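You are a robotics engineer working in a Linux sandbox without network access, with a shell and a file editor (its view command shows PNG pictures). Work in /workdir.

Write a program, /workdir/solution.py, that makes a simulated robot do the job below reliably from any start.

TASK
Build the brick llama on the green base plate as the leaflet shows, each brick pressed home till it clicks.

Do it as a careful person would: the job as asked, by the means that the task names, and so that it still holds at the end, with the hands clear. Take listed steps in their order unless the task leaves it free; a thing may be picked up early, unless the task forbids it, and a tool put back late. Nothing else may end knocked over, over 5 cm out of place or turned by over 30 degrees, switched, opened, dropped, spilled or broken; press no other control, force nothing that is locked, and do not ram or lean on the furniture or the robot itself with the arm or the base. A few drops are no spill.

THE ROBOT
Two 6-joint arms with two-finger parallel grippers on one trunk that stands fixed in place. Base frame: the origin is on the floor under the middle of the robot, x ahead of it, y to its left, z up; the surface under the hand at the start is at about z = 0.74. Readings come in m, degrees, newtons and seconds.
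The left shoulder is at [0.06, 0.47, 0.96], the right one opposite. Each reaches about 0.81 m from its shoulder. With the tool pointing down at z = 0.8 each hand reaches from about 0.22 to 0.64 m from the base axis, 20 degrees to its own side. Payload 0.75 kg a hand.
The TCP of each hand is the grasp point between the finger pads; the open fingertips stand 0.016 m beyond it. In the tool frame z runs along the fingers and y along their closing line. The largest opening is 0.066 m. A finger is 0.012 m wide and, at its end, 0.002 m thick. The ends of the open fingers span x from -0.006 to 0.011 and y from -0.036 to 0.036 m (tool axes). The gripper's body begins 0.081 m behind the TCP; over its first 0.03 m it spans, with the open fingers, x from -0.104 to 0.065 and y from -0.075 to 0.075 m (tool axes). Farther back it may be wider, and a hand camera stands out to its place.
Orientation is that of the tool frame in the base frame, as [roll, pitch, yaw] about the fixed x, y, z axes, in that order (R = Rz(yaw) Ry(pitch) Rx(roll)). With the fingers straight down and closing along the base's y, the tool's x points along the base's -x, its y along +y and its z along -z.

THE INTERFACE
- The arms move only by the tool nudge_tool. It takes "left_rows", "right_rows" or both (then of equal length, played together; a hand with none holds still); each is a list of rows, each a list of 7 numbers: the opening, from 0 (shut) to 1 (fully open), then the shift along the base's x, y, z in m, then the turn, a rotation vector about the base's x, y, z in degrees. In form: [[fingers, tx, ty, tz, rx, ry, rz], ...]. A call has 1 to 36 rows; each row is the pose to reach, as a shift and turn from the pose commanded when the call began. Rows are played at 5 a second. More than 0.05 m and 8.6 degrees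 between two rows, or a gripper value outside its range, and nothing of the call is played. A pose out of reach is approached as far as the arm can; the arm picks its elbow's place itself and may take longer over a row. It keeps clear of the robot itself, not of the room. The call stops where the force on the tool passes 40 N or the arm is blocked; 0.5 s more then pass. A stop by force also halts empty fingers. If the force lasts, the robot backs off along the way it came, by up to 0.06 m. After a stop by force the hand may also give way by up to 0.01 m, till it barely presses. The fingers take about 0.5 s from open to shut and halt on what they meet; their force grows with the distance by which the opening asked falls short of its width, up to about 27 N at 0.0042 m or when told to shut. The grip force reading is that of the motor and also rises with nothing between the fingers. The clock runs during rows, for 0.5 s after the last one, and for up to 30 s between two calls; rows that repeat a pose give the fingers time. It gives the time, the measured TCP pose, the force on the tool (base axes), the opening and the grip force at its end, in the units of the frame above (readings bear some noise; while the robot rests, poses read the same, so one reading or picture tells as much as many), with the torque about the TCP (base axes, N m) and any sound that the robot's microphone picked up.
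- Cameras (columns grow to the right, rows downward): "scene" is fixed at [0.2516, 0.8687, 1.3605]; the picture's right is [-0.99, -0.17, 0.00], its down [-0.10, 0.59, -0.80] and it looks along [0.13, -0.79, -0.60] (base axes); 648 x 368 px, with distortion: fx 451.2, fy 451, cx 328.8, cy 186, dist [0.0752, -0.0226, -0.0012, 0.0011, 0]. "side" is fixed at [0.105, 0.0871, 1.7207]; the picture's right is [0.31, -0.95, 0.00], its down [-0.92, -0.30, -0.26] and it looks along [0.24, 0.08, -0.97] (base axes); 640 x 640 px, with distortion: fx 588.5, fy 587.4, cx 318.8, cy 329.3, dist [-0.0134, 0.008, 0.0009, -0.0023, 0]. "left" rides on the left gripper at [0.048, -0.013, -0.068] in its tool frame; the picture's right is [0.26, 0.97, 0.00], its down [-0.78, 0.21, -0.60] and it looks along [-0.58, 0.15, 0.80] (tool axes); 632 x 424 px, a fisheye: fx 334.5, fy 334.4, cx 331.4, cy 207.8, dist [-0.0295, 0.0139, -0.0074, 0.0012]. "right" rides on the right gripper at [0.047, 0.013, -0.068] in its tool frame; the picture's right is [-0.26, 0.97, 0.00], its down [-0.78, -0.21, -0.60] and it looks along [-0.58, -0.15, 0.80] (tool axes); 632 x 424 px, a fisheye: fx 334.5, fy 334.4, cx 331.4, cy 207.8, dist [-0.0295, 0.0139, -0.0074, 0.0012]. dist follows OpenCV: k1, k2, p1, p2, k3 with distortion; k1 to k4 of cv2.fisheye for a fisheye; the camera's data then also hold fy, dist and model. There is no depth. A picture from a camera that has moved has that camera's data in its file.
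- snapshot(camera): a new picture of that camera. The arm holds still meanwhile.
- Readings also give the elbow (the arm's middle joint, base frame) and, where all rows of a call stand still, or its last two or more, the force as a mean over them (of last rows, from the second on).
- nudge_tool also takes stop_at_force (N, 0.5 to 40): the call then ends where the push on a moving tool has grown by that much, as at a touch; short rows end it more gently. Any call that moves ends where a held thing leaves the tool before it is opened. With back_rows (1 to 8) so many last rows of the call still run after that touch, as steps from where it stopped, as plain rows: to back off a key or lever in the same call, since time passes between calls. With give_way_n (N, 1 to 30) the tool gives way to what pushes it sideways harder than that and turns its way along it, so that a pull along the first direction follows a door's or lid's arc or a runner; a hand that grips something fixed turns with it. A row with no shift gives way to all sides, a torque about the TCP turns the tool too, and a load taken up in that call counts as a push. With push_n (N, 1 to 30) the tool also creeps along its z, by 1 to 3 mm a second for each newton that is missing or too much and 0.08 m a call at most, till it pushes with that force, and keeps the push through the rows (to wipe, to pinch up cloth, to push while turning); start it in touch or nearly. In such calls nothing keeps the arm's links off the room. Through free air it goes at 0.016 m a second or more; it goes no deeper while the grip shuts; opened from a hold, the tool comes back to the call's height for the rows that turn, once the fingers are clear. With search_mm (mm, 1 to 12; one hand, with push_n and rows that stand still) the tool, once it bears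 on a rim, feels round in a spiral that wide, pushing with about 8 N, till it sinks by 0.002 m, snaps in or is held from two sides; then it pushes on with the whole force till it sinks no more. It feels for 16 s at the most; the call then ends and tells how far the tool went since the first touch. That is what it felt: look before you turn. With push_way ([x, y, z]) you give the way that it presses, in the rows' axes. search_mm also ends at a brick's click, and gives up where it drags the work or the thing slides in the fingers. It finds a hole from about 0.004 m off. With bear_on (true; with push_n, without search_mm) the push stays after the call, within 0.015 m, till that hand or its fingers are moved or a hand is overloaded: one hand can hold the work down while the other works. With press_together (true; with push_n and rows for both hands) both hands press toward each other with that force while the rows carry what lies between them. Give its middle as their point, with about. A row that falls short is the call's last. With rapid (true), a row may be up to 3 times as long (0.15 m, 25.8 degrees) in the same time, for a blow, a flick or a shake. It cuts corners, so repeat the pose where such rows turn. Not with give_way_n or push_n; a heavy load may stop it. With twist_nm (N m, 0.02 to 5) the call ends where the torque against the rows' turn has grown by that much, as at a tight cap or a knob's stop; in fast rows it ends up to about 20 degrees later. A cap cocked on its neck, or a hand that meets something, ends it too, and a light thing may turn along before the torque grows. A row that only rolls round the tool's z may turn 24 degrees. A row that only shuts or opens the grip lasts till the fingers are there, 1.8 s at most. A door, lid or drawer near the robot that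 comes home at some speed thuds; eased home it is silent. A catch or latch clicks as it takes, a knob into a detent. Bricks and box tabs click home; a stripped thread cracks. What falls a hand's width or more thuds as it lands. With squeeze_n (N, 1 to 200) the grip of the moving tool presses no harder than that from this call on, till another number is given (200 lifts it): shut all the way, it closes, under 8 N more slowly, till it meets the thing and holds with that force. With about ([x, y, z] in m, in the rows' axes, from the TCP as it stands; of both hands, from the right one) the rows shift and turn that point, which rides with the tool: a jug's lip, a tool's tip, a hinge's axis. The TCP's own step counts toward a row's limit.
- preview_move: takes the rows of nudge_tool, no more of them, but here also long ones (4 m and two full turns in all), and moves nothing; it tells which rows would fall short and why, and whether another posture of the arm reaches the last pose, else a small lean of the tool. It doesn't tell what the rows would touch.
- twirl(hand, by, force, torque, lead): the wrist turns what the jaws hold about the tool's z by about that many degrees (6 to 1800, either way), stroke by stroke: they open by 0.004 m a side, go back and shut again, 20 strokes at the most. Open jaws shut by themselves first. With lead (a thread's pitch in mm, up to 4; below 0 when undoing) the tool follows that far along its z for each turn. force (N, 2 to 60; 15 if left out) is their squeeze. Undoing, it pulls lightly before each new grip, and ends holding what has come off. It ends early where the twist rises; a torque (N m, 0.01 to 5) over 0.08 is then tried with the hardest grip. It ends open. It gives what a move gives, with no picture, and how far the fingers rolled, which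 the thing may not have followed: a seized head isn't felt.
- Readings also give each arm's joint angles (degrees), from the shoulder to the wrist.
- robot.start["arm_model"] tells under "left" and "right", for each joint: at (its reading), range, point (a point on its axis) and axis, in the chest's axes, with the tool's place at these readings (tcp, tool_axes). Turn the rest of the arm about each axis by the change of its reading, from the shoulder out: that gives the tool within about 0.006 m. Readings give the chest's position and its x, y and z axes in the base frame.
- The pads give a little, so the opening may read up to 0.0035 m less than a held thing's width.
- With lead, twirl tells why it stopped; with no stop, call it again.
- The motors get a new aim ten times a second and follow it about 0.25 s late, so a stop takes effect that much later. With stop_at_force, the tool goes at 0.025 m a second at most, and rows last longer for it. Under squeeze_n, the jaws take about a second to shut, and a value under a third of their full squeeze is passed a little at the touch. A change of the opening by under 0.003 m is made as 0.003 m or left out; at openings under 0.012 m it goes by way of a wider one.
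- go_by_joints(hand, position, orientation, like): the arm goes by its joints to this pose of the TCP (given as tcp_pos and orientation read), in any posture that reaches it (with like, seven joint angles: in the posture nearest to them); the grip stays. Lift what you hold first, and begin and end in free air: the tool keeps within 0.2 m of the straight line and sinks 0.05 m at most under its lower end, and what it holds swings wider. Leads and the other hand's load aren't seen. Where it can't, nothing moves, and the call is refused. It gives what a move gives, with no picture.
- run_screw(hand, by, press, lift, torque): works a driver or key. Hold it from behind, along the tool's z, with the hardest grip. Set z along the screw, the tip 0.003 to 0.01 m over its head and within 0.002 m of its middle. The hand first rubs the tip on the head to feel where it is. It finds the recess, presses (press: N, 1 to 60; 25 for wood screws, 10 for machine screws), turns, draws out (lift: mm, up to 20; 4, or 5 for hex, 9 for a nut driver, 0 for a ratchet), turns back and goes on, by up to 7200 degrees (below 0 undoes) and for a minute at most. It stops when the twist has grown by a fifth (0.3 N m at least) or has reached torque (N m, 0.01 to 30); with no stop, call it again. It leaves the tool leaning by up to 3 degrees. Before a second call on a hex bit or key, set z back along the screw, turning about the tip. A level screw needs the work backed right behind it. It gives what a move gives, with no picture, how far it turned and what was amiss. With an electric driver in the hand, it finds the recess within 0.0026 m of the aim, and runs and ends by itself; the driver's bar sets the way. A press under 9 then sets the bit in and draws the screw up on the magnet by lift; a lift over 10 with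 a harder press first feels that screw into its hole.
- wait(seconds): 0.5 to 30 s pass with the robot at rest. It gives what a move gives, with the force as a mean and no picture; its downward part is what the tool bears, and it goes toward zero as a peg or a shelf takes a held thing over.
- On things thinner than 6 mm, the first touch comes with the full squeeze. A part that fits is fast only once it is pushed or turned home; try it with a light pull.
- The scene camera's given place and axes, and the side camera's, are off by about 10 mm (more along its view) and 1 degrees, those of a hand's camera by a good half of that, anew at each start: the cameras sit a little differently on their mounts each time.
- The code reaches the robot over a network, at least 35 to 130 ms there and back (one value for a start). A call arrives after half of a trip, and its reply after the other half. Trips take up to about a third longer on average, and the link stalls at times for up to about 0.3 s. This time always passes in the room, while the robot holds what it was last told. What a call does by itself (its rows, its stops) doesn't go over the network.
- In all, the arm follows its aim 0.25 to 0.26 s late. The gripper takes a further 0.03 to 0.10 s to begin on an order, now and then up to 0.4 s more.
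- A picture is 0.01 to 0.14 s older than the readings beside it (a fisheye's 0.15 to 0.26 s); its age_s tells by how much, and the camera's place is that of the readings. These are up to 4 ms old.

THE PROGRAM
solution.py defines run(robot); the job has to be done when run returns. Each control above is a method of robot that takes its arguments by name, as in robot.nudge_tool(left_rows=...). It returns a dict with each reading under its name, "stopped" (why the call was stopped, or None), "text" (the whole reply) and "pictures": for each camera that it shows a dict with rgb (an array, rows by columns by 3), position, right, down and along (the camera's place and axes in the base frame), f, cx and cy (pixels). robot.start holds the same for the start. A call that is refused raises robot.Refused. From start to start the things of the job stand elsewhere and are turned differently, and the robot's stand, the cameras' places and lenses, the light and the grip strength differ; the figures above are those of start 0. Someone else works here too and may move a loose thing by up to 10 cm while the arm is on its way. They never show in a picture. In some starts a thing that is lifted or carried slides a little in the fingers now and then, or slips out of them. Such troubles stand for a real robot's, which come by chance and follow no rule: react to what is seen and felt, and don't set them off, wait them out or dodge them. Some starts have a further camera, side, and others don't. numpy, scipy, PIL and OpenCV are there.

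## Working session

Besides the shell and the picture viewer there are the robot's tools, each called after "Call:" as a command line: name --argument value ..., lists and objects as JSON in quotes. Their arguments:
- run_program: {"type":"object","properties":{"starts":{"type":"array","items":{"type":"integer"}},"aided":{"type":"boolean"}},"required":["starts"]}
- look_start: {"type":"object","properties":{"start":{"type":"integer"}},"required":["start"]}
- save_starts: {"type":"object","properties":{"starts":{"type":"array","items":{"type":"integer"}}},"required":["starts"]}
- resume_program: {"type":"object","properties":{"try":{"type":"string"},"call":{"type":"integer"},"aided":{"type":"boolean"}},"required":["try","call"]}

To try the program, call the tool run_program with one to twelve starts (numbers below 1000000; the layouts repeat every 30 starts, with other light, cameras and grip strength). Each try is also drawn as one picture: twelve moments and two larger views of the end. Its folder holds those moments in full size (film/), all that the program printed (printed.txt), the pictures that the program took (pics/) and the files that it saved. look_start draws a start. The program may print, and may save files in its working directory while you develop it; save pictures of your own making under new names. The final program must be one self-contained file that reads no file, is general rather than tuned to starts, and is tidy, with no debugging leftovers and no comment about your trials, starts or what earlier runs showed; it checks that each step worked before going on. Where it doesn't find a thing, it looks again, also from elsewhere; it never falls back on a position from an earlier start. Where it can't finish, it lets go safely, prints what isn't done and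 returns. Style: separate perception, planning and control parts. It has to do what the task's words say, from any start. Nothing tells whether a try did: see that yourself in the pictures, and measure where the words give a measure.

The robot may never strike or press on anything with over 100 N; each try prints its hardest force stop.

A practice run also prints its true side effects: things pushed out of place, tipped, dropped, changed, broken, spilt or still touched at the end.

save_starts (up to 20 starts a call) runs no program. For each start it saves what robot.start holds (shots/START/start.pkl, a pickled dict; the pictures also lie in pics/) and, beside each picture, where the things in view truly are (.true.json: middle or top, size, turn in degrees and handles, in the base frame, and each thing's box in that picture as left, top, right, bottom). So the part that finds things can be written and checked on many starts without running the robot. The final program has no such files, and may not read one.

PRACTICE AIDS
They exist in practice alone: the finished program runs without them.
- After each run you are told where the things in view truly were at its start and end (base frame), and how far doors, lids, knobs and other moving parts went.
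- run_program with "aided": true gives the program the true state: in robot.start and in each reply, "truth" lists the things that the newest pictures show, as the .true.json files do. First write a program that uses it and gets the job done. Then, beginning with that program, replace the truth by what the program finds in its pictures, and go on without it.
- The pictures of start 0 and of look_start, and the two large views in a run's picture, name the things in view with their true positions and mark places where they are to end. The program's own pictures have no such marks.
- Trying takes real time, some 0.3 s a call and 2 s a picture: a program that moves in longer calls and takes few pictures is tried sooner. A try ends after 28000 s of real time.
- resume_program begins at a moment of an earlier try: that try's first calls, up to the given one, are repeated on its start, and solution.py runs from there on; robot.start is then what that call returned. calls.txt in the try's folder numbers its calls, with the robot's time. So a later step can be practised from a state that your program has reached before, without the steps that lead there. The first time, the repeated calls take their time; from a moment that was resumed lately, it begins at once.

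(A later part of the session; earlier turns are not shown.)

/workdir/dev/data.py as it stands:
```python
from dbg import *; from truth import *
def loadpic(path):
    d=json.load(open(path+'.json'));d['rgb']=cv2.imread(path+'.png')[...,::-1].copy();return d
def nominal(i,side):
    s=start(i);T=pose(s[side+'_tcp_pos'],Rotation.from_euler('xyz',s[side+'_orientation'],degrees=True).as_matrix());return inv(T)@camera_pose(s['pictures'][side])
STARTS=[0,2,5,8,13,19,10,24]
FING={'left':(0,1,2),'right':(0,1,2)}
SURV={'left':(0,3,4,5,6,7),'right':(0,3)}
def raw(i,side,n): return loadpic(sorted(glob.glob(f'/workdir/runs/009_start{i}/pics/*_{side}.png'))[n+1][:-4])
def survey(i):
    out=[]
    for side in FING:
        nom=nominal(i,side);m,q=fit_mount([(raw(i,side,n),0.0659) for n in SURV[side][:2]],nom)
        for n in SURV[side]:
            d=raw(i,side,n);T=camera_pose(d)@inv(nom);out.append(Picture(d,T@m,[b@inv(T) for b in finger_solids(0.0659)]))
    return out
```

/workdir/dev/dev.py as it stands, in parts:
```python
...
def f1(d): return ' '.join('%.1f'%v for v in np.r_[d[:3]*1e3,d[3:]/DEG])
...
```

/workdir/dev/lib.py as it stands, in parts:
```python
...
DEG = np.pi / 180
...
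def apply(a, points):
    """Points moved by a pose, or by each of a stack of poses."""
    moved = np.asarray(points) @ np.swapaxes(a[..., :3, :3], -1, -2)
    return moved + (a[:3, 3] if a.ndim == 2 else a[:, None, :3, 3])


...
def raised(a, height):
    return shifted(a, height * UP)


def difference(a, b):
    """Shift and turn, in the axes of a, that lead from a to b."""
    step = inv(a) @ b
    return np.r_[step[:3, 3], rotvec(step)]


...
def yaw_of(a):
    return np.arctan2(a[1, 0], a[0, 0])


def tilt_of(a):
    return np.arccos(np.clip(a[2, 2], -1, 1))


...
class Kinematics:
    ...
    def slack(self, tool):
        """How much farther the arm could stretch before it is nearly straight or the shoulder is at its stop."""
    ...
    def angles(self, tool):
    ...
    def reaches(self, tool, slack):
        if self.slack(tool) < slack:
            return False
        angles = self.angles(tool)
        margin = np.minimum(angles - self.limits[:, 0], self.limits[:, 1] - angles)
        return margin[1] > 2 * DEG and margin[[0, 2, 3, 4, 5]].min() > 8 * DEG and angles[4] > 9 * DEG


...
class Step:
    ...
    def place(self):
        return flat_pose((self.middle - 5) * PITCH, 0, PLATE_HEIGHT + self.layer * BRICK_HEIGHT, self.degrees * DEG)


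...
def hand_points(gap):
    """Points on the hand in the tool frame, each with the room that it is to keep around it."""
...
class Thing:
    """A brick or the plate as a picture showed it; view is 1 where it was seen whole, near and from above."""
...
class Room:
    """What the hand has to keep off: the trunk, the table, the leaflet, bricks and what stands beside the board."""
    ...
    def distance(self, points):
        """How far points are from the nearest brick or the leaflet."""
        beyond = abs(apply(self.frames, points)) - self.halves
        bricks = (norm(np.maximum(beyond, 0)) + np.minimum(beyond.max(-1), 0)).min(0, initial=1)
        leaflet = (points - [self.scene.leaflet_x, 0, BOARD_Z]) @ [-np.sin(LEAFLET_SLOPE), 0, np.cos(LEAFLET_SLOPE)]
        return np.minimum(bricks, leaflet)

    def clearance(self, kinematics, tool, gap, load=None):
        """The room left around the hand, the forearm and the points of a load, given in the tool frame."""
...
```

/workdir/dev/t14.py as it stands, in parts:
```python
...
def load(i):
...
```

```bash
cd /workdir && cat src/i_build.py
```

```text
# Spots on the table from which each hand's camera surveys it, with the heading of the hand in degrees.
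SURVEY = {"right": [(0.36, -0.14, -30), (0.52, -0.14, -30), (0.44, -0.10, 30), (0.32, -0.02, 0)],
          "left": [(0.32, 0.08, 0), (0.37, 0.12, -30), (0.52, 0.18, -30), (0.48, 0.20, 30), (0.32, 0.30, 0),
                   (0.36, 0.38, 30)]}
PARKING = {"left": pose((0.30, 0.47, 1.0), tool_axes(0, 0)), "right": pose((0.30, -0.47, 1.0), tool_axes(0, 0))}


@dataclass(eq=False)
class Load:
    """The brick between the fingers: its kind, its pose in the tool frame, its grasp, and all that rides with it."""

    kind: Kind
    place: np.ndarray
    grasp: Grasp
    parts: list

    @property
    def width(self):
        return self.grasp.width

    def hides(self, picture, tool):
        """A picture from that tool pose with the brick counted as in the way."""
        return picture.behind([hull_planes(apply(tool @ self.place, self.kind.shape.box))])

    def points(self):
        return np.concatenate([apply(self.place @ place, box_skin(shape.box[[0, -1]].T, 17 * MM))
                               for shape, place in self.parts])


class Builder:
    """Carries out the planner's moves, checking each by sight and feel."""

    def __init__(self, robot):
        self.arms = {side: Arm(robot, side) for side in SURVEY}
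        self.scene = Scene()
        self.planner = Planner(self.scene, {side: arm.kinematics for side, arm in self.arms.items()})
        self.arm = None
        self.load = None
        self.trouble_spot = None
        self.surveyed = False
        self.sweeps = 0
        self.unfound = []

    # ----- Getting about -----

    def travel(self, goal):
        arm, load = self.arm, self.load
        room = Room(self.scene, model=load is None or len(load.parts) == 1)
        gap = load.width if load else max(arm.gap, arm.opening)
        arm.follow(room.route(arm.kinematics, arm.tool, goal, gap, load and load.points()))

    def park(self, side):
        self.arm = self.arms[side]
        if norm((self.arm.tool - PARKING[side])[:3, 3]) > 0.03:
            self.travel(PARKING[side])

    def use(self, side):
        """Makes one arm the working one, with the other out of its way."""
        if self.arm is not self.arms[side]:
            self.park("left" if side == "right" else "right")
            self.arm = self.arms[side]

    # ----- Looking -----

    def viewpoint(self, side, spot, heading):
        """A clear pose within reach from which the camera looks down on a spot, or None."""
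        arm, room = self.arms[side], Room(self.scene)
        past_load = 0.55 * np.sign(arm.nominal[1, 3]) * bool(self.load)
        for distance, turn, lean in grid([0.22, 0.29], np.array([0, -25, 25, -50, 50]) * DEG, np.arange(-15, 31, 5) * DEG):
            sight = arm.nominal[:3, 3] + arm.nominal[:3, :3] @ unit(np.array([past_load, -0.28, 1])) * distance
            axes = tool_axes(heading + turn, lean)
            tool = pose(spot - axes @ sight, axes)
            if arm.kinematics.reaches(tool, 15 * MM) and room.clearance(arm.kinematics, tool, FULL_GAP) > 25 * MM:
                return tool
        return None

    def look(self):
        """A picture of the working hand's camera, with the held brick counted as in the way."""
        picture = self.arm.look()
        return self.load.hides(picture, self.arm.tool) if self.load else picture

    def look_at(self, spot, heading):
        """A picture of a spot from above, by the working hand if it can get there; None if no hand can."""
        for side in sorted(self.arms, key=lambda side: side != self.arm.side)[:1 if self.load else 2]:
            tool = self.viewpoint(side, spot, heading)
            if tool is not None:
                self.use(side)
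                self.arm.opening = 0 if self.load else FULL_GAP
                self.travel(tool)
                return self.look()
        return None

    def survey_with(self, side):
        """Takes one hand's survey pictures, finds its camera's mount from the fingers in them, and calibrates it."""
        self.use(side)
        arm, taken = self.arm, []
        for number, (x, y, heading) in enumerate(SURVEY[side]):
            tool = self.viewpoint(side, np.array([x, y, BOARD_Z]), heading * DEG)
            if tool is not None:
                arm.opening = FULL_GAP * (0.8 if number % 2 else 1)
                self.travel(raised(tool, 8 * MM))
                arm.land(tool, 8 * MM * UP)
                taken.append((arm.snapshot(), arm.angles, arm.gap))
        arm.eye.mount = fit_mount([(data, gap) for data, _, gap in taken], arm.nominal)[0]
        shots = [Shot(arm.eye, angles, arm.picture(data, angles, gap)) for data, angles, gap in taken]
        for shot in shots:
            shot.things = find_things(shot.picture, KINDS + [PLATE], shot.picture.eye[:3, 3] + [0.07, 0, 0], 0.22)
        calibrate(shots)
        return shots

    def survey(self):
        """Calibrates both arms and their cameras, and maps the table."""
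        scene = self.scene
        scene.heights[:] = BOARD_Z + 0.04
        shots = [shot for side in SURVEY for shot in self.survey_with(side)]
        self.misfit = calibrate(shots)
        scene.map_table([shot.picture for shot in shots])
        plates = [(thing, shot) for shot in shots for thing in shot.things if thing.kind == PLATE and scene.plausible(thing)]
        plates.sort(key=lambda entry: -entry[0].evidence)
        if plates:
            scene.locate_plate([shot.picture for _, shot in plates[:3]], [plates[0][0].place])
        for shot in shots:
            picture = scene.masked(shot.picture)
            scene.learn(picture, [refined(picture, fitted(picture, t.kind, t.place)) for t in shot.things if t.kind != PLATE])
        self.surveyed = True
        return shots

    def sweep(self, done):
        """Looks the table over, from the spot of the last trouble outward and each time from elsewhere, till done."""
        scene, self.sweeps = self.scene, self.sweeps + 1
        spots = list(grid([0.32, 0.49], [-0.15, 0.02, 0.19, 0.36], [BOARD_Z]))
        if self.trouble_spot is not None:
            first = np.r_[self.trouble_spot[:2], BOARD_Z]
            spots = [first, first] + sorted(spots, key=lambda spot: norm(spot - first))
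        for number, spot in enumerate(spots):
            picture = self.look_at(spot, (0, 40, -40)[(number + self.sweeps - 1) % 3] * DEG)
            if picture is not None:
                if scene.plate is None or not scene.plate_seen:
                    scene.search_plate(picture)
                scene.look_over(picture, spot, 0.17, scene.missing())
            if done():
                return

    def search(self):
        """Looks for the plate and for bricks that are not known, unless that has just been in vain."""
        scene = self.scene
        missing = scene.missing()
        if not scene.plate_seen or set(missing) - set(self.unfound) or scene.to_do[0].kind not in [t.kind for t in scene.loose]:
            self.sweep(lambda: scene.plate_seen and not scene.missing())
            self.unfound = scene.missing()
        if not scene.plate_seen:
            raise Mishap("the plate is not to be seen")

    def find_plate(self, picture):
        """Finds the plate about where it was, or gives it up as moved."""
        if not self.scene.locate_plate([picture], [self.scene.plate]):
            self.scene.plate_seen = False
            self.scene.search_plate(picture)
            raise Mishap("the plate is not where it was")

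    # ----- Taking and laying down -----

    def seize(self, tool, width, room):
        """Brings the open fingers along their length to a tool pose and shuts them on something of that width."""
        arm = self.arm
        arm.opening = room.opening(arm.kinematics, [tool, backed(tool, 15 * MM)], width) or width + 7 * MM
        for _ in range(3):
            arm.land(tool, -12 * MM * tool[:3, 2])
            error = difference(tool, arm.tool)[:3]
            if error[2] < -5 * MM:
                break
            if norm(error) < 2.5 * MM:
                return arm.grip(0, rows=5)
        raise Mishap("the fingers do not get round the brick")

    def pick(self, move):
        """Picks the loose brick up; tells whether it was still where the move takes it to be."""
        arm, scene, kind = self.arm, self.scene, move.brick.kind
        arm.opening = min(move.grasp.width + 20 * MM, FULL_GAP)
        self.travel(backed(move.place @ move.grasp.tool, PICK_HOVER))
        picture = arm.look()
        seen = scene.look_over(picture, move.place[:3, 3], 0.06 + kind.shape.half[0], [] if move.brick.upright else [kind])
        for brick in seen:
            place = kind.shape.turned_like(brick.place, move.place)
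            if brick.kind == kind and norm(difference(move.place, place) / np.repeat([8 * MM, 10 * DEG], 3)) < 1:
                break
        else:
            scene.loose = [thing for thing in scene.loose if thing is not move.brick] + [t for t in seen if t not in scene.loose]
            scene.look_over(picture, move.place[:3, 3], 0.16)
            return False
        scene.loose = [thing for thing in scene.loose if not thing.overlaps(brick)]
        self.seize(place @ move.grasp.tool, move.grasp.width, Room(scene))
        self.load = Load(kind, inv(arm.tool) @ place, move.grasp, [(kind.shape, np.eye(4))])
        self.check_grip()
        arm.straight(raised(arm.tool, PLACE_HOVER))
        return True

    def holds(self):
        load = self.load
        least = load.grasp.width - (12 if load.grasp.skew and load.kind.form != "round" else 5) * MM
        return least < self.arm.gap < load.grasp.width + 3 * MM

    def check_grip(self):
        if not self.holds():
            raise Mishap(f"the {self.load.kind} is not in the fingers")

    def see_load(self):
        """Takes a picture, finds the held brick in it, and gives the picture with that brick in the way."""
        arm, load = self.arm, self.load
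        self.check_grip()
        picture = arm.look()
        fit = fit_held(picture, load.kind, arm.tool, arm.tool @ load.place)
        if fit.quality() > 0.25:
            load.place = inv(arm.tool) @ fit.place
        return load.hides(picture, arm.tool)

    def holding(self, place):
        """The tool pose that puts the held brick at that place."""
        return place @ inv(self.load.place)

    def release(self, room):
        arm, width = self.arm, self.load.width
        self.load = None
        arm.grip(room.opening(arm.kinematics, [arm.tool], width) or width + 7 * MM)
        arm.straight(raised(arm.tool, PLACE_HOVER))

    def put_down(self, goal):
        """Lays the held brick on the board; where it has slipped too far to come level, it is let go askew."""
        arm, scene, load = self.arm, self.scene, self.load
        self.travel(raised(self.holding(goal), PLACE_HOVER))
        picture = self.look() if load.grasp.skew else self.see_load()
        scene.look_over(picture, goal[:3, 3], 0.08)
        if any(thing.gap_to(apply(goal, load.kind.shape.filling)).min() < 12 * MM for thing in scene.loose):
            raise Mishap("something lies where the brick was to go")
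        tool = self.holding(goal)
        if not self.planner.can_place(arm.side, Room(scene), tool, load.width, PICK_SLACK):
            tool = goal @ load.grasp.tool
        lowest = apply(tool @ load.place, load.kind.shape.solid)[:, 2].min()
        arm.land(raised(tool, BOARD_Z + 0.5 * MM - lowest), 10 * MM * UP, touching=True)
        self.release(Room(scene))
        self.trouble_spot = goal[:3, 3]
        if tilt_of(goal) < 1 * DEG:
            scene.loose.append(Thing(load.kind, goal, evidence=60, view=0.6))

    def lay_aside(self):
        """Lays the held brick on the nearest free spot."""
        arm, load = self.arm, self.load
        shape = load.kind.shape
        rest = np.eye(4) if tilt_of(arm.tool @ load.place) < 35 * DEG else shape.resting((arm.tool @ load.place)[:3, :3])
        goal = self.planner.free_goal(arm.side, load.grasp, shape, rest, arm.tool[:3, 3])
        if goal is None:
            raise Mishap("there is no free spot for the brick")
        self.put_down(goal)

    def carry_plate(self, move):
        arm, scene, step = self.arm, self.scene, move.step
        arm.opening = min(move.grasp.width + 20 * MM, FULL_GAP)
        self.travel(backed(move.place @ move.grasp.tool, PICK_HOVER))
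        self.find_plate(arm.look())
        others = [other for other in scene.built if other is not step]
        self.seize(scene.plate @ step.place @ move.grasp.tool, move.grasp.width, Room(scene, built=others))
        parts = [(shape, inv(step.place) @ place) for shape, place in model_parts(scene.built)]
        self.load = Load(step.kind, inv(arm.tool) @ scene.plate @ step.place, move.grasp, parts)
        scene.plate_seen = False
        self.check_grip()
        arm.straight(raised(arm.tool, PLACE_HOVER))
        self.travel(raised(self.holding(move.goal), PLACE_HOVER))
        self.see_load()
        arm.land(self.holding(move.goal), 10 * MM * UP, touching=True)
        scene.plate = move.goal @ inv(step.place)
        self.release(Room(scene, built=others))
        self.find_plate(arm.look())

    # ----- Building -----

    def view_seat(self, seat):
        """Holds the brick over its seat, but so far aside that the camera sees the llama, and finds the llama."""
        arm, load, scene = self.arm, self.load, self.scene
        room, outline = Room(scene), model_outline(scene.built)
        hover = self.holding(raised(seat, PLACE_HOVER))

        def sight(tool):
            seen = load.hides(arm.foresee(tool), tool).visible(outline, scene.plate)
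            return (seen.kinds == EDGE).sum() + 0.2 * len(seen.points) - norm((tool - hover)[:3, 3]) / MM

        shifts = grid([0, -0.025, -0.05], [0, -0.035, 0.035], [0]) @ rot((0, 0, yaw_of(hover))).T
        tools = [tool for tool in (shifted(hover, shift) for shift in shifts) if arm.kinematics.reaches(tool, 2 * MM)
                 and room.clearance(arm.kinematics, tool, load.width, load.points()) > 10 * MM]
        self.travel(max(tools, key=sight, default=hover))
        self.find_plate(self.see_load())

    def misalignment(self, step):
        """Looks at the held brick and the llama; gives how far the brick is beside its seat, and how far above it."""
        picture = self.see_load()
        if not self.scene.track_plate(picture):
            self.find_plate(picture)
        feet = step.kind.shape.studs * [1, 1, 0]
        errors = apply(inv(self.scene.plate @ step.place) @ self.arm.tool @ self.load.place, feet) - feet
        return norm(errors[:, :2]).max(), errors[:, 2].mean()

    def press_home(self, step):
        """Presses the held brick down, harder while it is on the studs but silent; tells whether it is home."""
        arm, force = self.arm, 8 + 2.6 * step.studs
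        way = self.scene.plate[:3, :3] @ rot((0, step.slant * DEG, 0)) @ -UP
        point = apply(self.scene.plate @ step.place, (step.held_at * PITCH, 0, 0))
        arm.sounds.clear()
        while True:
            arm.press(force * way, point)
            aside, height = self.misalignment(step)
            force += 5
            home = "click" in arm.sounds and height < 1.5 * MM
            if home or (aside > 0.65 * MM and height > 3 * MM) or arm.force[2] > 29 or force > 36:
                arm.relax()
                return home or height < 0.7 * MM

    def seated(self, step, height):
        """The tool pose that holds the brick that high over its seat."""
        tool = self.holding(raised(self.scene.plate @ step.place, height))
        if not self.planner.can_place(self.arm.side, Room(self.scene), raised(tool, -height), self.load.width, 2 * MM):
            raise Mishap(f"the {step.kind} cannot be brought to its seat as it is held")
        return tool

    def attach(self, step):
        """Sets the held brick on its studs, again and again till it sits true, and presses it home."""
        arm, scene = self.arm, self.scene
        beside = [other for other in scene.built if other.layer == step.layer and abs(other.middle - step.middle) < 2.6]
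        away = sum(np.sign(step.middle - other.middle) for other in beside) * 1.5 * MM * scene.plate[:3, 0]
        self.trouble_spot = (scene.plate @ step.place)[:3, 3]
        bias = np.zeros(3)
        for attempt in range(15):
            if attempt % 5 == 0:
                self.view_seat(scene.plate @ step.place)
                arm.straight(shifted(self.seated(step, 30 * MM), 2 * away))
                arm.land(shifted(self.seated(step, 9 * MM), 1.5 * away), 9 * MM * UP + away)
                self.misalignment(step)
            goal = self.seated(step, 2.5 * MM)
            arm.land(shifted(goal, -bias), 9 * MM * UP + away, touching=True)
            bias += 0.4 * (arm.tool - goal)[:3, 3] * [1, 1, 0]
            aside, height = self.misalignment(step)
            if height > STUD_HEIGHT + 0.7 * MM:
                bias += 0.5 * MM * UP
            if (aside < 1 * MM or height < 2.5 * MM) and self.press_home(step):
                self.release(Room(scene))
                return scene.built.append(step)
            if attempt % 5 == 4:
                arm.straight(raised(arm.tool, PLACE_HOVER))
        raise Mishap(f"the {step.kind} does not click")

    def carry_out(self, move):
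        self.use(move.side)
        self.trouble_spot = move.place[:3, 3]
        if move.brick is None:
            self.carry_plate(move)
        elif self.pick(move):
            self.attach(move.step) if move.step else self.put_down(move.goal)

    def recover(self):
        """Gets the working hand free and empty after a mishap."""
        arm, scene = self.arm, self.scene
        if self.load and not self.holds():
            self.trouble_spot, self.load = arm.tool[:3, 3], None
        if self.load is None:
            arm.grip(max(arm.opening, arm.gap + 6 * MM))
        if Room(scene).clearance(arm.kinematics, arm.tool, arm.gap, self.load and self.load.points()) < 25 * MM:
            arm.straight(raised(arm.tool, PLACE_HOVER))
        if self.load and len(self.load.parts) > 1:
            lowest = apply(arm.tool, self.load.points())[:, 2].min()
            arm.straight(raised(arm.tool, BOARD_Z - lowest))
            scene.plate = arm.tool @ self.load.place @ self.load.parts[0][1]
            self.release(Room(scene, model=False))
        elif self.load:
            if not scene.plate_seen:
                self.sweep(lambda: scene.plate_seen)
            self.lay_aside()

    def inspect(self):
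        """Looks at the finished llama from two sides, and takes steps back whose bricks are not on it."""
        scene = self.scene
        pictures = [self.look_at(raised(scene.plate, 0.07)[:3, 3], heading * DEG) for heading in (-40, 40)]
        absent = [set(scene.absent(picture)) for picture in pictures if picture is not None]
        while absent and all(scene.built[-1] in steps for steps in absent):
            print(f"The {scene.built.pop().kind} is not on the llama.")

    def build(self):
        troubled, move = False, None
        for _ in range(120):
            try:
                if troubled:
                    self.recover()
                troubled, move = False, None
                if not self.surveyed:
                    self.survey()
                if not self.scene.to_do:
                    self.inspect()
                if not self.scene.to_do:
                    return
                self.search()
                move = self.planner.next_move()
                if move is None:
                    self.sweep(lambda: False)
                else:
                    self.carry_out(move)
            except Mishap as mishap:
                print(f"Mishap: {mishap}.")
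                if move and not troubled:
                    self.planner.failures.append((move.side, move.place @ move.grasp.tool))
                troubled = True
            if self.sweeps > 12:
                return

    def withdraw(self):
        for side in sorted(self.arms, key=lambda side: side != self.arm.side):
            self.park(side)


def run(robot):
    builder = Builder(robot)
    builder.build()
    builder.withdraw()
    left = builder.scene.to_do
    print("Not built: " + ", ".join(str(step.kind) for step in left) if left else "The llama is built.")
```

```bash
cd /workdir && sed -n 1,40p runs/032_start13/notes.txt; ls runs/032_start13; cat dev/dig.py; cat dev/res.sh; cat dev/sim.py
```

```text
c42 t0 r130 left brown 1x2 stage lean 24 skew 0 [276. 308.] -> [293. 223.] head -31
sweep c52 missing ['brown 1x2'] True
  look #3 [293. 223.] missing ['brown 1x2'] True
c54 t204 r173 left brown 2x2 step 0 lean 8 skew 0 [306. -67.] -> [344.  79.] head -27
Mishap: the brown 2x2 cannot be brought to its seat as it is held.
c66 t238 r211 left brown 2x2 step 0 lean 0 skew 0 [305. -15.] -> [343.  80.] head -27
  #9 -0.6 0.1 9.6 0.6 0.0 -0.0 q71 pl 
  #10 0.0 0.2 3.5 0.1 -0.2 -0.2 q72 pl 
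    t265 press ['heard: click']
    press 18 [ 2.2 -3.1 13.9] gap 0.0306
  #11 0.1 0.1 0.4 -0.0 0.0 -0.2 q72 pl 
The run was aborted 1
calls.txt
film
film.png
log.pkl
notes.txt
pics
printed.txt
solution.py
state_042.pkl
state_052.pkl
state_054.pkl
state_066.pkl
state_083.pkl
import sys,re
# compact view of notes.txt: one line per move
out=[];cur=''
for l in open('/workdir/runs/%s/notes.txt'%sys.argv[1]):
    l=l.rstrip()
    if l.startswith('cal'): continue
    m=re.match(r'  #(\d+) (\S+) (\S+) (\S+) (\S+) (\S+) (\S+) q(\d+) pl ?(.*)',l)
    if m:
        x,y,z=map(float,m.group(2,3,4))
        cur+=' |' if z>6 else ' (%.1f,%.1f,%.1f)'%(x,y,z)
        if int(m.group(8))<45: cur+='q'+m.group(8)
        if m.group(9): cur+='{#%s pl %s}'%(m.group(1),m.group(9))
    elif l.startswith('    press'): cur+=' p'+l.split()[1]
    elif 'heard' in l: cur+=' '+('' if ' press ' in l else l.split()[1]+':')+re.search("heard: ([^']*)",l).group(1).replace('click','C').replace('pop','POP')+(' '+l[l.index('['):][:150] if 'stopped' in l else '')
    elif l.startswith('  look'): cur+=' L'+l.split()[1][1:]
    elif re.match(r'c\d',l):
        out.append(cur);cur=re.sub(r' t\d+| skew 0|\.(?=[ \]])|(?<=\[) +','',l).replace('left','l').replace('right','r').replace('  ',' ')
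    elif l.startswith('    '): cur+=' <'+l.strip()[:170]+'>'
    else: out.append(cur);cur=l[:150]
print('\n'.join(o for o in out+[cur] if o))
#!/bin/bash
# res.sh RUN CALL [extra python]
cat > /workdir/solution.py <<EOF
import sys; sys.path.insert(0,'/workdir/dev')
from dev import *
def run(robot):
    b=DBuilder.resume(robot,'/workdir/runs/$1/state_$2.pkl')
    ${3:-pass}
    drive(b)
EOF
from t6 import *
def truth_scene(i):
    sc=Scene();tr=[(tkind(t),t) for t in things(i) if tkind(t)]
    sc.loose=[Thing(k,level_pose(t),evidence=50) for k,t in tr if k!=PLATE];sc.plate=[level_pose(t) for k,t in tr if k==PLATE][0]
    P=np.array([t['centre'][:2] for k,t in tr]);b=BOARDS.get(i)
    x0,yc=b
    sc.board=np.insert(hull_planes(grid([x0,x0+0.33],[yc-0.25,yc+0.25])),2,0,axis=1);sc.leaflet_x=x0+0.40
    xs,ys=(np.arange(a,b+0.05,sc.CELL) for a,b in AREA.T);C=grid(xs,ys,[0]);sc.heights=np.where((abs(C[:,1]-yc+0.015)<0.285),BOARD_Z,np.where(C[:,1]>yc,BULKY_Z,CLOTH_Z)).reshape(len(xs),-1);return sc
BOARDS=pickle.load(open('/workdir/dev/boards.pkl','rb'))
def level_pose(t): return flat_pose(*t['centre'][:2],BOARD_Z,np.radians(t['yaw']))
def simulate(i,verbose=False):
    sc=truth_scene(i);K={s:Kinematics(start(i),s) for s in('left','right')};pl=Planner(sc,K);out='';t0=time.time();n=0
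    while sc.to_do and n<45:
        m=pl.next_move();n+=1
        if m is None: out+=' STUCK %s'%sc.to_do[0].kind;break
        tag=m.side[0]+('%d'%round(m.grasp.lean/DEG) if m.grasp.lean else '')+('s%d'%round(m.grasp.skew/DEG) if m.grasp.skew else '')
        if m.brick is None: sc.plate=m.goal@inv(m.step.place);out+=' [PLATE %s %s %d]'%(tag,np.round(sc.plate[:2,3],2),yaw_of(sc.plate)/DEG)
        elif m.step: sc.loose.remove(m.brick);sc.built.append(m.step);out+=' '+tag.upper()
        else: m.brick.place=m.goal;out+=' (%s)'%tag
    print(i,n,'%.0fs'%(time.time()-t0),out,flush=True);return sc,pl
if __name__=='__main__':
    for i in map(int,sys.argv[1:]): simulate(i)
```

```bash
cd /workdir && cat dev/t6.py | head -40; cat > dev/t40.py <<'EOF'
from dev import *
LOG=pickle.load(open('/workdir/runs/032_start13/log.pkl','rb'))
b=pickle.load(open('/workdir/runs/032_start13/state_054.pkl','rb'))
sc=b.scene
print(sc.plate[:3,3],yaw_of(sc.plate)/DEG,sc.leaflet_x)
for t in sc.loose: print(t.kind,(t.place[:3,3]*1e3).round(),round(tilt_of(t.place)/DEG),round(t.quality,2),round(t.evidence),round(t.view,2))
for e in LOG:
    if e['kind']=='pic':
        pl,nb,ld,loose=e['state']
        print('pic',e['n'],(e['tool'][:3,3]*1e3).round(),'plate',(pl[:3,3]*1e3).round(1),ld and (str(ld[0]),f1(difference(np.eye(4),ld[1]))),len(loose))
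EOF
cd dev && python3 t40.py
```

```text
from data import *; import time
NAME={'two-by-two sloped':'slope','two-by-two':'2x2','two-by-three':'2x3','two-by-six':'2x6','one-by-two':'1x2','round':'round','base plate':'plate'}
def tkind(t):
    for k,v in NAME.items():
        if k in t['name']: return Kind(t['name'].split()[0],v)
def body(shape): 
    g=grid(*[np.linspace(-1,1,n) for n in(5,5)],np.linspace(0.2,1,3))*np.r_[shape.half-0.003,shape.height-0.001];return g[(g@shape.planes[:,:3].T+shape.planes[:,3]<-0.0005).all(1)]
if __name__=='__main__':
  rows=[]
  for i in range(30):
    st=start(i);tr=[(tkind(t),t) for t in things(i) if tkind(t)]
    from t3 import spic
    for p in ([spic(i,'left'),spic(i,'right')]+(survey(i)[::2] if i in STARTS else [])):
        c=p.eye[:2,3];O=Overhead(p,np.maximum(c-[0.15,0.25],AREA[0]),np.minimum(c+[0.3,0.25],AREA[1]))
        px=O.image[O.clear][::7];lg=np.log(px+8);blue=lg[:,2]-lg[:,0];mat=np.median(px[(blue>0.25)&(lg[:,2]-lg[:,1]>0.1)],0)
        for k,t in tr:
            T=tpose(t)
            if t['tilt']>3 or not p.shows(apply(T,k.shape.corners),0.006).all() or norm(T[:2,3]-c)>0.22: continue
            ms=[O.match(k.shape,T@flat_pose(0,0,0,a*DEG),0.026) for a in(-6,-3,0,3,6)];s,T=max(ms,key=lambda m:m[0])
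            f=fit_outline([(p,k.shape.outline)],T,spread(3,8,3,4),(4,3,2,2))
            rows.append((i,str(k),f.quality(),norm(T[:3,3]-p.eye[:3,3]),np.median(sample(p.image,p.project(apply(f.place,body(k.shape)))),0),mat))
  pickle.dump(rows,open('col.pkl','wb'))
  for c in('white','beige','pink','brown','red','yellow','green'):
    R=[r for r in rows if r[1].startswith(c)];v=np.array([np.log(r[4]+8)-np.log(r[5]+8) for r in R]);f=np.c_[v[:,0]-v[:,1],v[:,2]-v[:,1],v[:,1]]
    print(c,len(R),'q',np.percentile([r[2] for r in R],[5,50,95]),'rel',np.percentile(f,[3,50,97],axis=0).T.ravel(),'rgb',np.median([r[4] for r in R],0))
  m=np.log(np.array([r[5] for r in rows])+8);print('mat',np.percentile(np.c_[m[:,0]-m[:,1],m[:,2]-m[:,1],np.exp(m[:,1])],[0,3,50,97,100],axis=0).T)
[0.36 0.07 0.75] 152.63616096832098 0.6600000000000005
white 2x6 [526. 280. 747.] 0 0.73 172 0.59
white 2x3 [ 456. -135.  746.] 0 0.73 97 0.68
pink 2x2 [364. 259. 747.] 0 0.73 73 0.63
beige 2x3 [543.  81. 746.] 0 0.75 101 0.6
white slope [334. 308. 744.] 15 0.69 55 0.94
white 2x2 [ 396. -114.  748.] 0 0.69 67 0.64
brown 2x2 [306. -67. 745.] 1 0.7 62 0.67
white slope [555. 200. 746.] 0 0.74 64 0.63
white 2x2 [503. -14. 746.] 1 0.66 62 0.61
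red 2x2 [479. 101. 745.] 2 0.73 75 0.48
white 2x2 [ 283. -199.  746.] 0 0.6 52 0.66
brown 2x2 [379. -61. 745.] 0 0.63 51 0.58
yellow round [ 562. -149.  745.] 1 0.63 45 0.64
brown 1x2 [295. 223. 746.] 1 0.55 27 0.68
pic 1 [294. 338. 821.] plate [357.8  72.1 745.7] None 14
pic 2 [304. 218. 805.] plate [357.8  72.1 745.7] ('brown 1x2', '-3.4 -0.8 19.8 -86.8 85.1 -57.5') 13
pic 3 [306. 222. 887.] plate [357.8  72.1 745.7] None 13
pic 4 [302. -61. 829.] plate [357.8  72.1 745.7] None 14
pic 5 [333.  45. 816.] plate [357.8  72.1 745.7] ('brown 2x2', '7.2 0.1 22.8 179.3 -0.1 -12.8') 13
pic 6 [309. -13. 809.] plate [357.3  72.8 745.8] ('brown 2x2', '7.3 -0.0 21.8 179.6 -0.1 -12.3') 13
pic 7 [307. -21. 835.] plate [357.3  72.8 745.8] None 14
pic 8 [331.  46. 817.] plate [357.3  72.8 745.8] ('brown 2x2', '3.7 0.5 23.7 179.9 -0.4 -0.1') 13
pic 9 [348.  78. 785.] plate [357.6  72.6 746.1] ('brown 2x2', '4.3 -0.0 23.2 -179.2 0.2 -0.3') 13
pic 10 [347.  78. 778.] plate [357.6  72.6 745.7] ('brown 2x2', '4.4 -0.3 22.9 -178.8 -0.1 -0.8') 13
pic 11 [347.  78. 775.] plate [357.5  72.9 745.8] ('brown 2x2', '4.4 -0.3 22.8 -178.7 -0.2 -0.8') 13
```

```bash
cd /workdir && cat >> dev/t40.py <<'EOF'
e=[e for e in LOG if e['kind']=='pic'][4]
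pl,nb,ld,loose=e['state'];pl=[e for e in LOG if e['kind']=='pic'][5]['state'][0]
sc.plate=pl;K=b.arms['left'].kinematics
sc.loose=[Thing(k,p) for k,p in loose]
tool=pl@LLAMA[0].place@inv(ld[1]);room=Room(sc)
for h in (0,12,40):
    t=raised(tool,h*MM);print(h,K.reaches(t,2*MM),K.slack(t),K.angles(t)/DEG,[room.clearance(K,t,g)*1e3 for g in(0.0385,0.045,0.05)])
pts=apply(tool,hand_points(0.0385)[0]);print(pts.min(0),pts[pts[:,2].argmin()])
print(room.distance(pts).min())
EOF
cd dev && python3 t40.py | tail -5
```

```text
0 True 0.13395519713960558 [-55.23 -41.77  81.12   5.07  43.54 -31.28] [np.float64(2.2707958232079766), np.float64(2.255361650773429), np.float64(2.244337241891752)]
12 True 0.1367893551549147 [-55.23 -43.19  80.97   4.93  45.1  -31.08] [np.float64(14.270750785983038), np.float64(14.255316613548601), np.float64(14.244292204666813)]
40 True 0.13466155431644983 [-55.23 -46.3   80.27   4.64  48.9  -30.65] [np.float64(42.27064569912485), np.float64(42.25521152669042), np.float64(42.24418711780863)]
[ 0.26 -0.    0.76] [0.35 0.1  0.76]
0.002269693382319842
```

```bash
cd /workdir && ls runs | tail -20; for r in 029_start1 031_start5 031_start13; do echo "== $r"; python3 dev/dig.py $r; done
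```

```text
018_start0
019_start0
019_start1
020_start0
021_start0
022_start0
023_start0
024_start0
025_start0
026_start0
027_start1
027_start13
028_start0
029_start1
029_start13
030_start13
030_start5
031_start13
031_start5
032_start13
== 029_start1
misfit 1.35 leaflet 0.704 missing [] n 16 plate (array([507.2 ,  55.45, 745.56]), np.float64(95.23463138123276))
c32 r173 l brown 2x2 step 0 lean 16 [413 57] -> [506 71] head -85 | (-0.2,0.1,3.6) ['heard::C p18 (-0.2,0.1,0.4) ['heard::POP, C
c50 r215 l PLATE step 0 lean 16 [506 72] -> [446 250] head -180
c61 r235 l brown 2x2 stage lean 30 [600 70] -> [470 90] head 0
c72 r258 l brown 2x2 step 1 lean 0 [470 90] -> [383 248] head 0 | (-0.1,-0.2,3.7) p18 (-0.0,-0.1,1.0) ['heard::C p23 (-0.1,-0.2,0.1)
c91 r287 l white 2x2 step 2 lean 0 [442 177] -> [383 250] head 0 | (0.8,-0.2,4.5) p18 (0.7,-0.2,4.5) p23 (0.7,-0.2,4.3) p28 (2.9,0.4,2.0){#23 pl -3.5 0.2 -2.0 -0.1 0.6 0.4} p33 (-0.2,0.0,0.1){#24 pl 3.7 0.1 2.2 0.1 -0.5 -0.4}
c114 r323 l white 2x2 step 3 lean 0 [321  3] -> [447 251] head 0 | (-0.1,-0.1,3.8) ['heard::C p18 (-0.2,-0.0,0.3)
c131 r350 l white 2x6 step 4 lean 0 [541 293] -> [415 250] head 0 | (-0.3,0.0,4.6) ['heard::C p29 (-0.6,0.2,1.3)
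c148 r380 l red 2x2 step 5 lean 0 [516 176] -> [415 250] head 0 | (0.0,-0.1,3.4) ['heard::C p18 (-0.0,-0.1,0.0)
c165 r405 l white slope step 6 lean 0 [332 315] -> [382 250] head 0 | (0.2,-0.0,3.7) ['heard::C p18 (0.3,-0.0,0.2)
c182 r437 r white 2x3 stage lean 8 [482 -83] -> [350 -15] head 30
c193 r455 l white 2x3 step 7 lean 0 [350 -15] -> [454 251] head 1 | (-0.2,0.1,3.3) ['heard::C p18 (-0.3,0.1,-0.2)
c211 r483 r yellow round stage lean 16 [560 -119] -> [410 30] head 60
c222 r499 l yellow round step 8 lean 0 [410 30] -> [414 251] head 1
c225 r505 l yellow round step 8 lean 0 [448 77] -> [414 251] head 1 | (-0.2,-0.1,3.3) ['heard::C p18 (-0.1,-0.1,-0.0)
c242 r529 l pink 2x2 step 9 lean 8 [619 265] -> [462 252] head 1 | (0.3,-0.0,2.7) ['heard::C p18 (0.1,-0.1,-0.5)
c260 r558 l white 2x2 step 10 lean 8 [566 180] -> [461 251] head 1 | (0.2,-0.1,3.1) ['heard::C p18 (-0.0,-0.0,-0.4)
c277 r583 l beige 2x3 step 11 lean 0 [358 146] -> [469 252] head 1 <held #71 q0.68 moved 1.5 1.4 1.0 0.3 -0.4 -0.1> | (0.1,-0.1,3.3) ['heard::C p18 (0.1,-0.1,-0.1)
c294 r608 l brown 1x2 step 12 lean 8 [308 259] -> [453 252] head -89 | (0.2,-1.5,3.9) (0.2,-1.4,3.8) (-0.2,-0.2,3.3) ['heard::C p13 (-0.1,0.0,-0.1)
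c316 r642 l white slope step 13 lean 0 [335 64] -> [477 252] head 1 | (0.4,-0.8,4.3) p18 (0.5,-0.9,4.2) (0.8,0.3,4.3) p18 (0.8,0.4,4.3) p23 (0.7,0.4,4.1) p28 (0.7,0.4,4.1) p33 (0.6,0.4,4.0) (-0.2,0.3,4.1) ['heard::C p18 (-0.7,-0.1,0.3) L94 L95
DONE 14
== 031_start5
misfit 0.86 leaflet 0.716 missing ['red 2x2'] n 14 plate (array([418.67,  86.57, 745.61]), np.float64(179.6002373516083)) L1 L2 L3 L4
c42 r236 l brown 2x2 step 0 lean 0 [469 203] -> [403 87] head -90 | (-0.6,0.8,4.3) (-0.0,0.0,3.1) C p18 (0.2,-0.1,0.4)
c61 r281 l brown 2x2 step 1 lean 8 [569 158] -> [466 87] head -0 | (-0.9,0.6,4.3) (-1.7,0.5,4.4){#15 pl 1.1 -1.0 0.2 -0.0 -0.0 0.2} (0.0,0.1,3.6) C p18 (-0.0,0.1,0.1)
c82 r333 l white 2x2 step 2 lean 0 [404 165] -> [465 88] head -0 | (0.1,0.1,3.7) C p18 (0.2,0.0,0.3)
c99 r372 l white 2x2 step 3 lean 0 [614 337] -> [401 88] head -90 | (-1.1,-0.4,4.5) (-0.0,-0.0,3.6) C p18 (0.1,-0.1,0.2)
c119 r423 l white 2x6 step 4 lean 0 [556 340] -> [433 88] head 0 | (0.2,0.1,4.3) C p29 (0.3,-0.1,0.8)
c136 r460 l red 2x2 step 5 lean 0 [357 417] -> [433 88] head -90 <held #35 q0.68 moved 1.2 1.8 1.1 0.9 -1.2 0.3> | (-0.0,0.0,2.9) C p18 (0.1,0.1,-0.2)
c153 r503 l white slope step 6 lean 0 [373 244] -> [465 88] head 0 | (-0.8,0.7,4.8) (-0.6,-0.3,3.9) p18 (-0.8,-0.1,1.1) p23 (-0.9,-0.1,1.0) C p28 (-0.4,-0.1,0.3)
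c176 r560 l white 2x3 step 7 lean 16 [423 -53] -> [393 87] head -180 | (-0.7,1.2,4.8) (1.0,-0.6,4.6) (-0.5,-0.2,3.7) C p18 (-0.2,-0.2,0.3)
c197 r612 l yellow round step 8 lean 0 [327 157] -> [435 87] head -89 | (-0.1,-0.2,3.6) C p18 (-0.0,-0.2,0.3)
c214 r655 l pink 2x2 step 9 lean 0 [428 403] -> [387 87] head -89 | (-0.7,0.3,4.2) p18 (-0.5,0.3,4.0) POP p23 (-0.4,0.3,3.9) C, C p28 (0.2,-0.0,-0.2)
c235 r708 r white 2x2 stage lean 35 skew 20 [500 15] -> [350 -15] head 140
c246 r741 l white 2x2 step 10 lean 0 [350 -15] -> [387 87] head -89
c249 r754 l white 2x2 step 10 lean 0 [340 -7] -> [387 87] head -89 | (0.1,0.1,3.4) C p18 (0.2,-0.0,-0.0)
c266 r795 r beige 2x3 stage lean 0 [348 -119] -> [350 -15] head -90
c278 r837 l beige 2x3 step 11 lean 0 [350 -15] -> [378 86] head 1 |{#78 pl 0.8 -1.1 -2.0 -0.0 -0.1 -0.1} (0.8,0.1,3.6){#79 pl -0.6 0.9 1.6 0.1 -0.2 0.2} C p18 (0.7,0.1,0.2)
c296 r889 l brown 1x2 step 12 lean 0 [321 294] -> [394 87] head 1 | (0.1,0.1,3.1) C p13 (0.1,0.1,-0.2)
c313 r936 l white slope stage lean 40 skew -20 [645 111] -> [530 180] head -110
c323 r969 l white slope step 13 lean 0 [530 180] -> [370 86] head 1
c325 r974 l white slope step 13 lean 0 [533 180] -> [370 86] head 1 | (-0.2,1.3,4.3) (-0.0,-0.1,3.6) C p18 (0.1,-0.1,-0.0) L95 L96
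DONE 14
== 031_start13
misfit 1.22 leaflet 0.660 missing ['brown 1x2'] n 13 plate (array([357.78,  72.11, 745.66]), np.float64(152.63616096832098)) L1 L2 L3 L4
c42 r252 l brown 2x2 step 0 lean 8 [306 -67] -> [344 79] head -27 <held #6 q0.71 moved -0.1 -0.3 -3.2 0.4 0.8 -0.2> | (-0.1,0.2,3.5) C p18 (0.0,0.1,0.3)
c59 r294 l brown 2x2 step 1 lean 16 [379 -61] -> [400 51] head -27 | (-0.0,0.2,3.8) C p18 (-0.1,0.1,0.2)
c76 r336 r white 2x2 step 2 lean 16 [283 -199] -> [400 52] head 63 | (0.2,0.3,3.7) C p18 (0.2,0.3,0.3)
c94 r390 r white 2x2 step 3 lean 16 [396 -113] -> [343 80] head 63 | (0.1,0.2,3.8) C p18 (0.1,0.4,0.3)
c111 r432 l white 2x6 step 4 lean 0 [526 280] -> [371 65] head -27 | (-0.9,0.6,4.4) (0.1,-0.0,3.6) C p29 (0.3,-0.1,0.1)
c131 r484 l red 2x2 step 5 lean 0 [479 101] -> [371 65] head -27 | (-0.7,0.2,3.9) C p18 (-0.1,-0.1,-0.3)
c149 r527 l white slope step 6 lean 0 [335 307] -> [399 51] head -27 | (0.2,1.3,4.2) (-0.1,0.7,4.5) p18 (-0.1,0.5,4.5) p23 (-0.1,0.7,4.3) p28 (-0.0,0.7,4.0) (0.9,0.3,4.3) (-0.1,0.2,4.0) C p18 (-0.3,-0.0,0.0)
c179 r601 r white 2x3 stage lean 0 [457 -136] -> [335 -30] head -30
c190 r637 l white 2x3 step 7 lean 8 [335 -30] -> [335 83] head -27 | (0.9,0.1,4.2) p18 (0.1,-0.0,0.2) C p23 (0.1,-0.0,0.1)
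c210 r687 r yellow round step 8 lean 16 [562 -149] -> [370 66] head 63 | (0.1,0.2,3.6) C p18 (0.2,0.2,0.0)
c228 r730 l pink 2x2 step 9 lean 0 [364 259] -> [326 88] head -27 | (-0.1,0.1,3.5) C p18 (-0.1,-0.0,0.1)
c246 r777 r white 2x2 step 10 lean 16 [503 -14] -> [326 88] head 63 | (1.0,-1.2,4.5) (-0.6,-0.0,4.3) p18 (-0.5,-0.3,4.2) p23 (-0.5,-0.3,4.2) p28 (-0.5,-0.3,4.2) (0.4,-0.2,4.2) C p18 (0.5,0.5,0.4)
c275 r865 l beige 2x3 step 11 lean -16 [542 81] -> [320 91] head -27 | (0.2,-0.0,3.8) p18 (-0.1,-0.1,0.1) C p23 (-0.2,-0.0,-0.2) L81 L82 L83 L84 L85 L86 L87 L88 L89 L90 L91 L92 L93 L94 L95 L96 L97 L98 L99 L100 L101 L102 L103 L104 L105 L106 L107 L108 L109 L110 L111 L112 L113 L114 L115 L116 L117 L118 L119 L120 L121 L122 L123 L124 L125 L126 L127 L128 L129 L130 L131 L132 L133 L134 L135 L136 L137 L138 L139 L140 L141 L142 L143 L144 L145 L146 L147 L148 L149 L150 L151 L152 L153 L154 L155 L156 L157 L158 L159 L160 L161
The run was aborted 12
```

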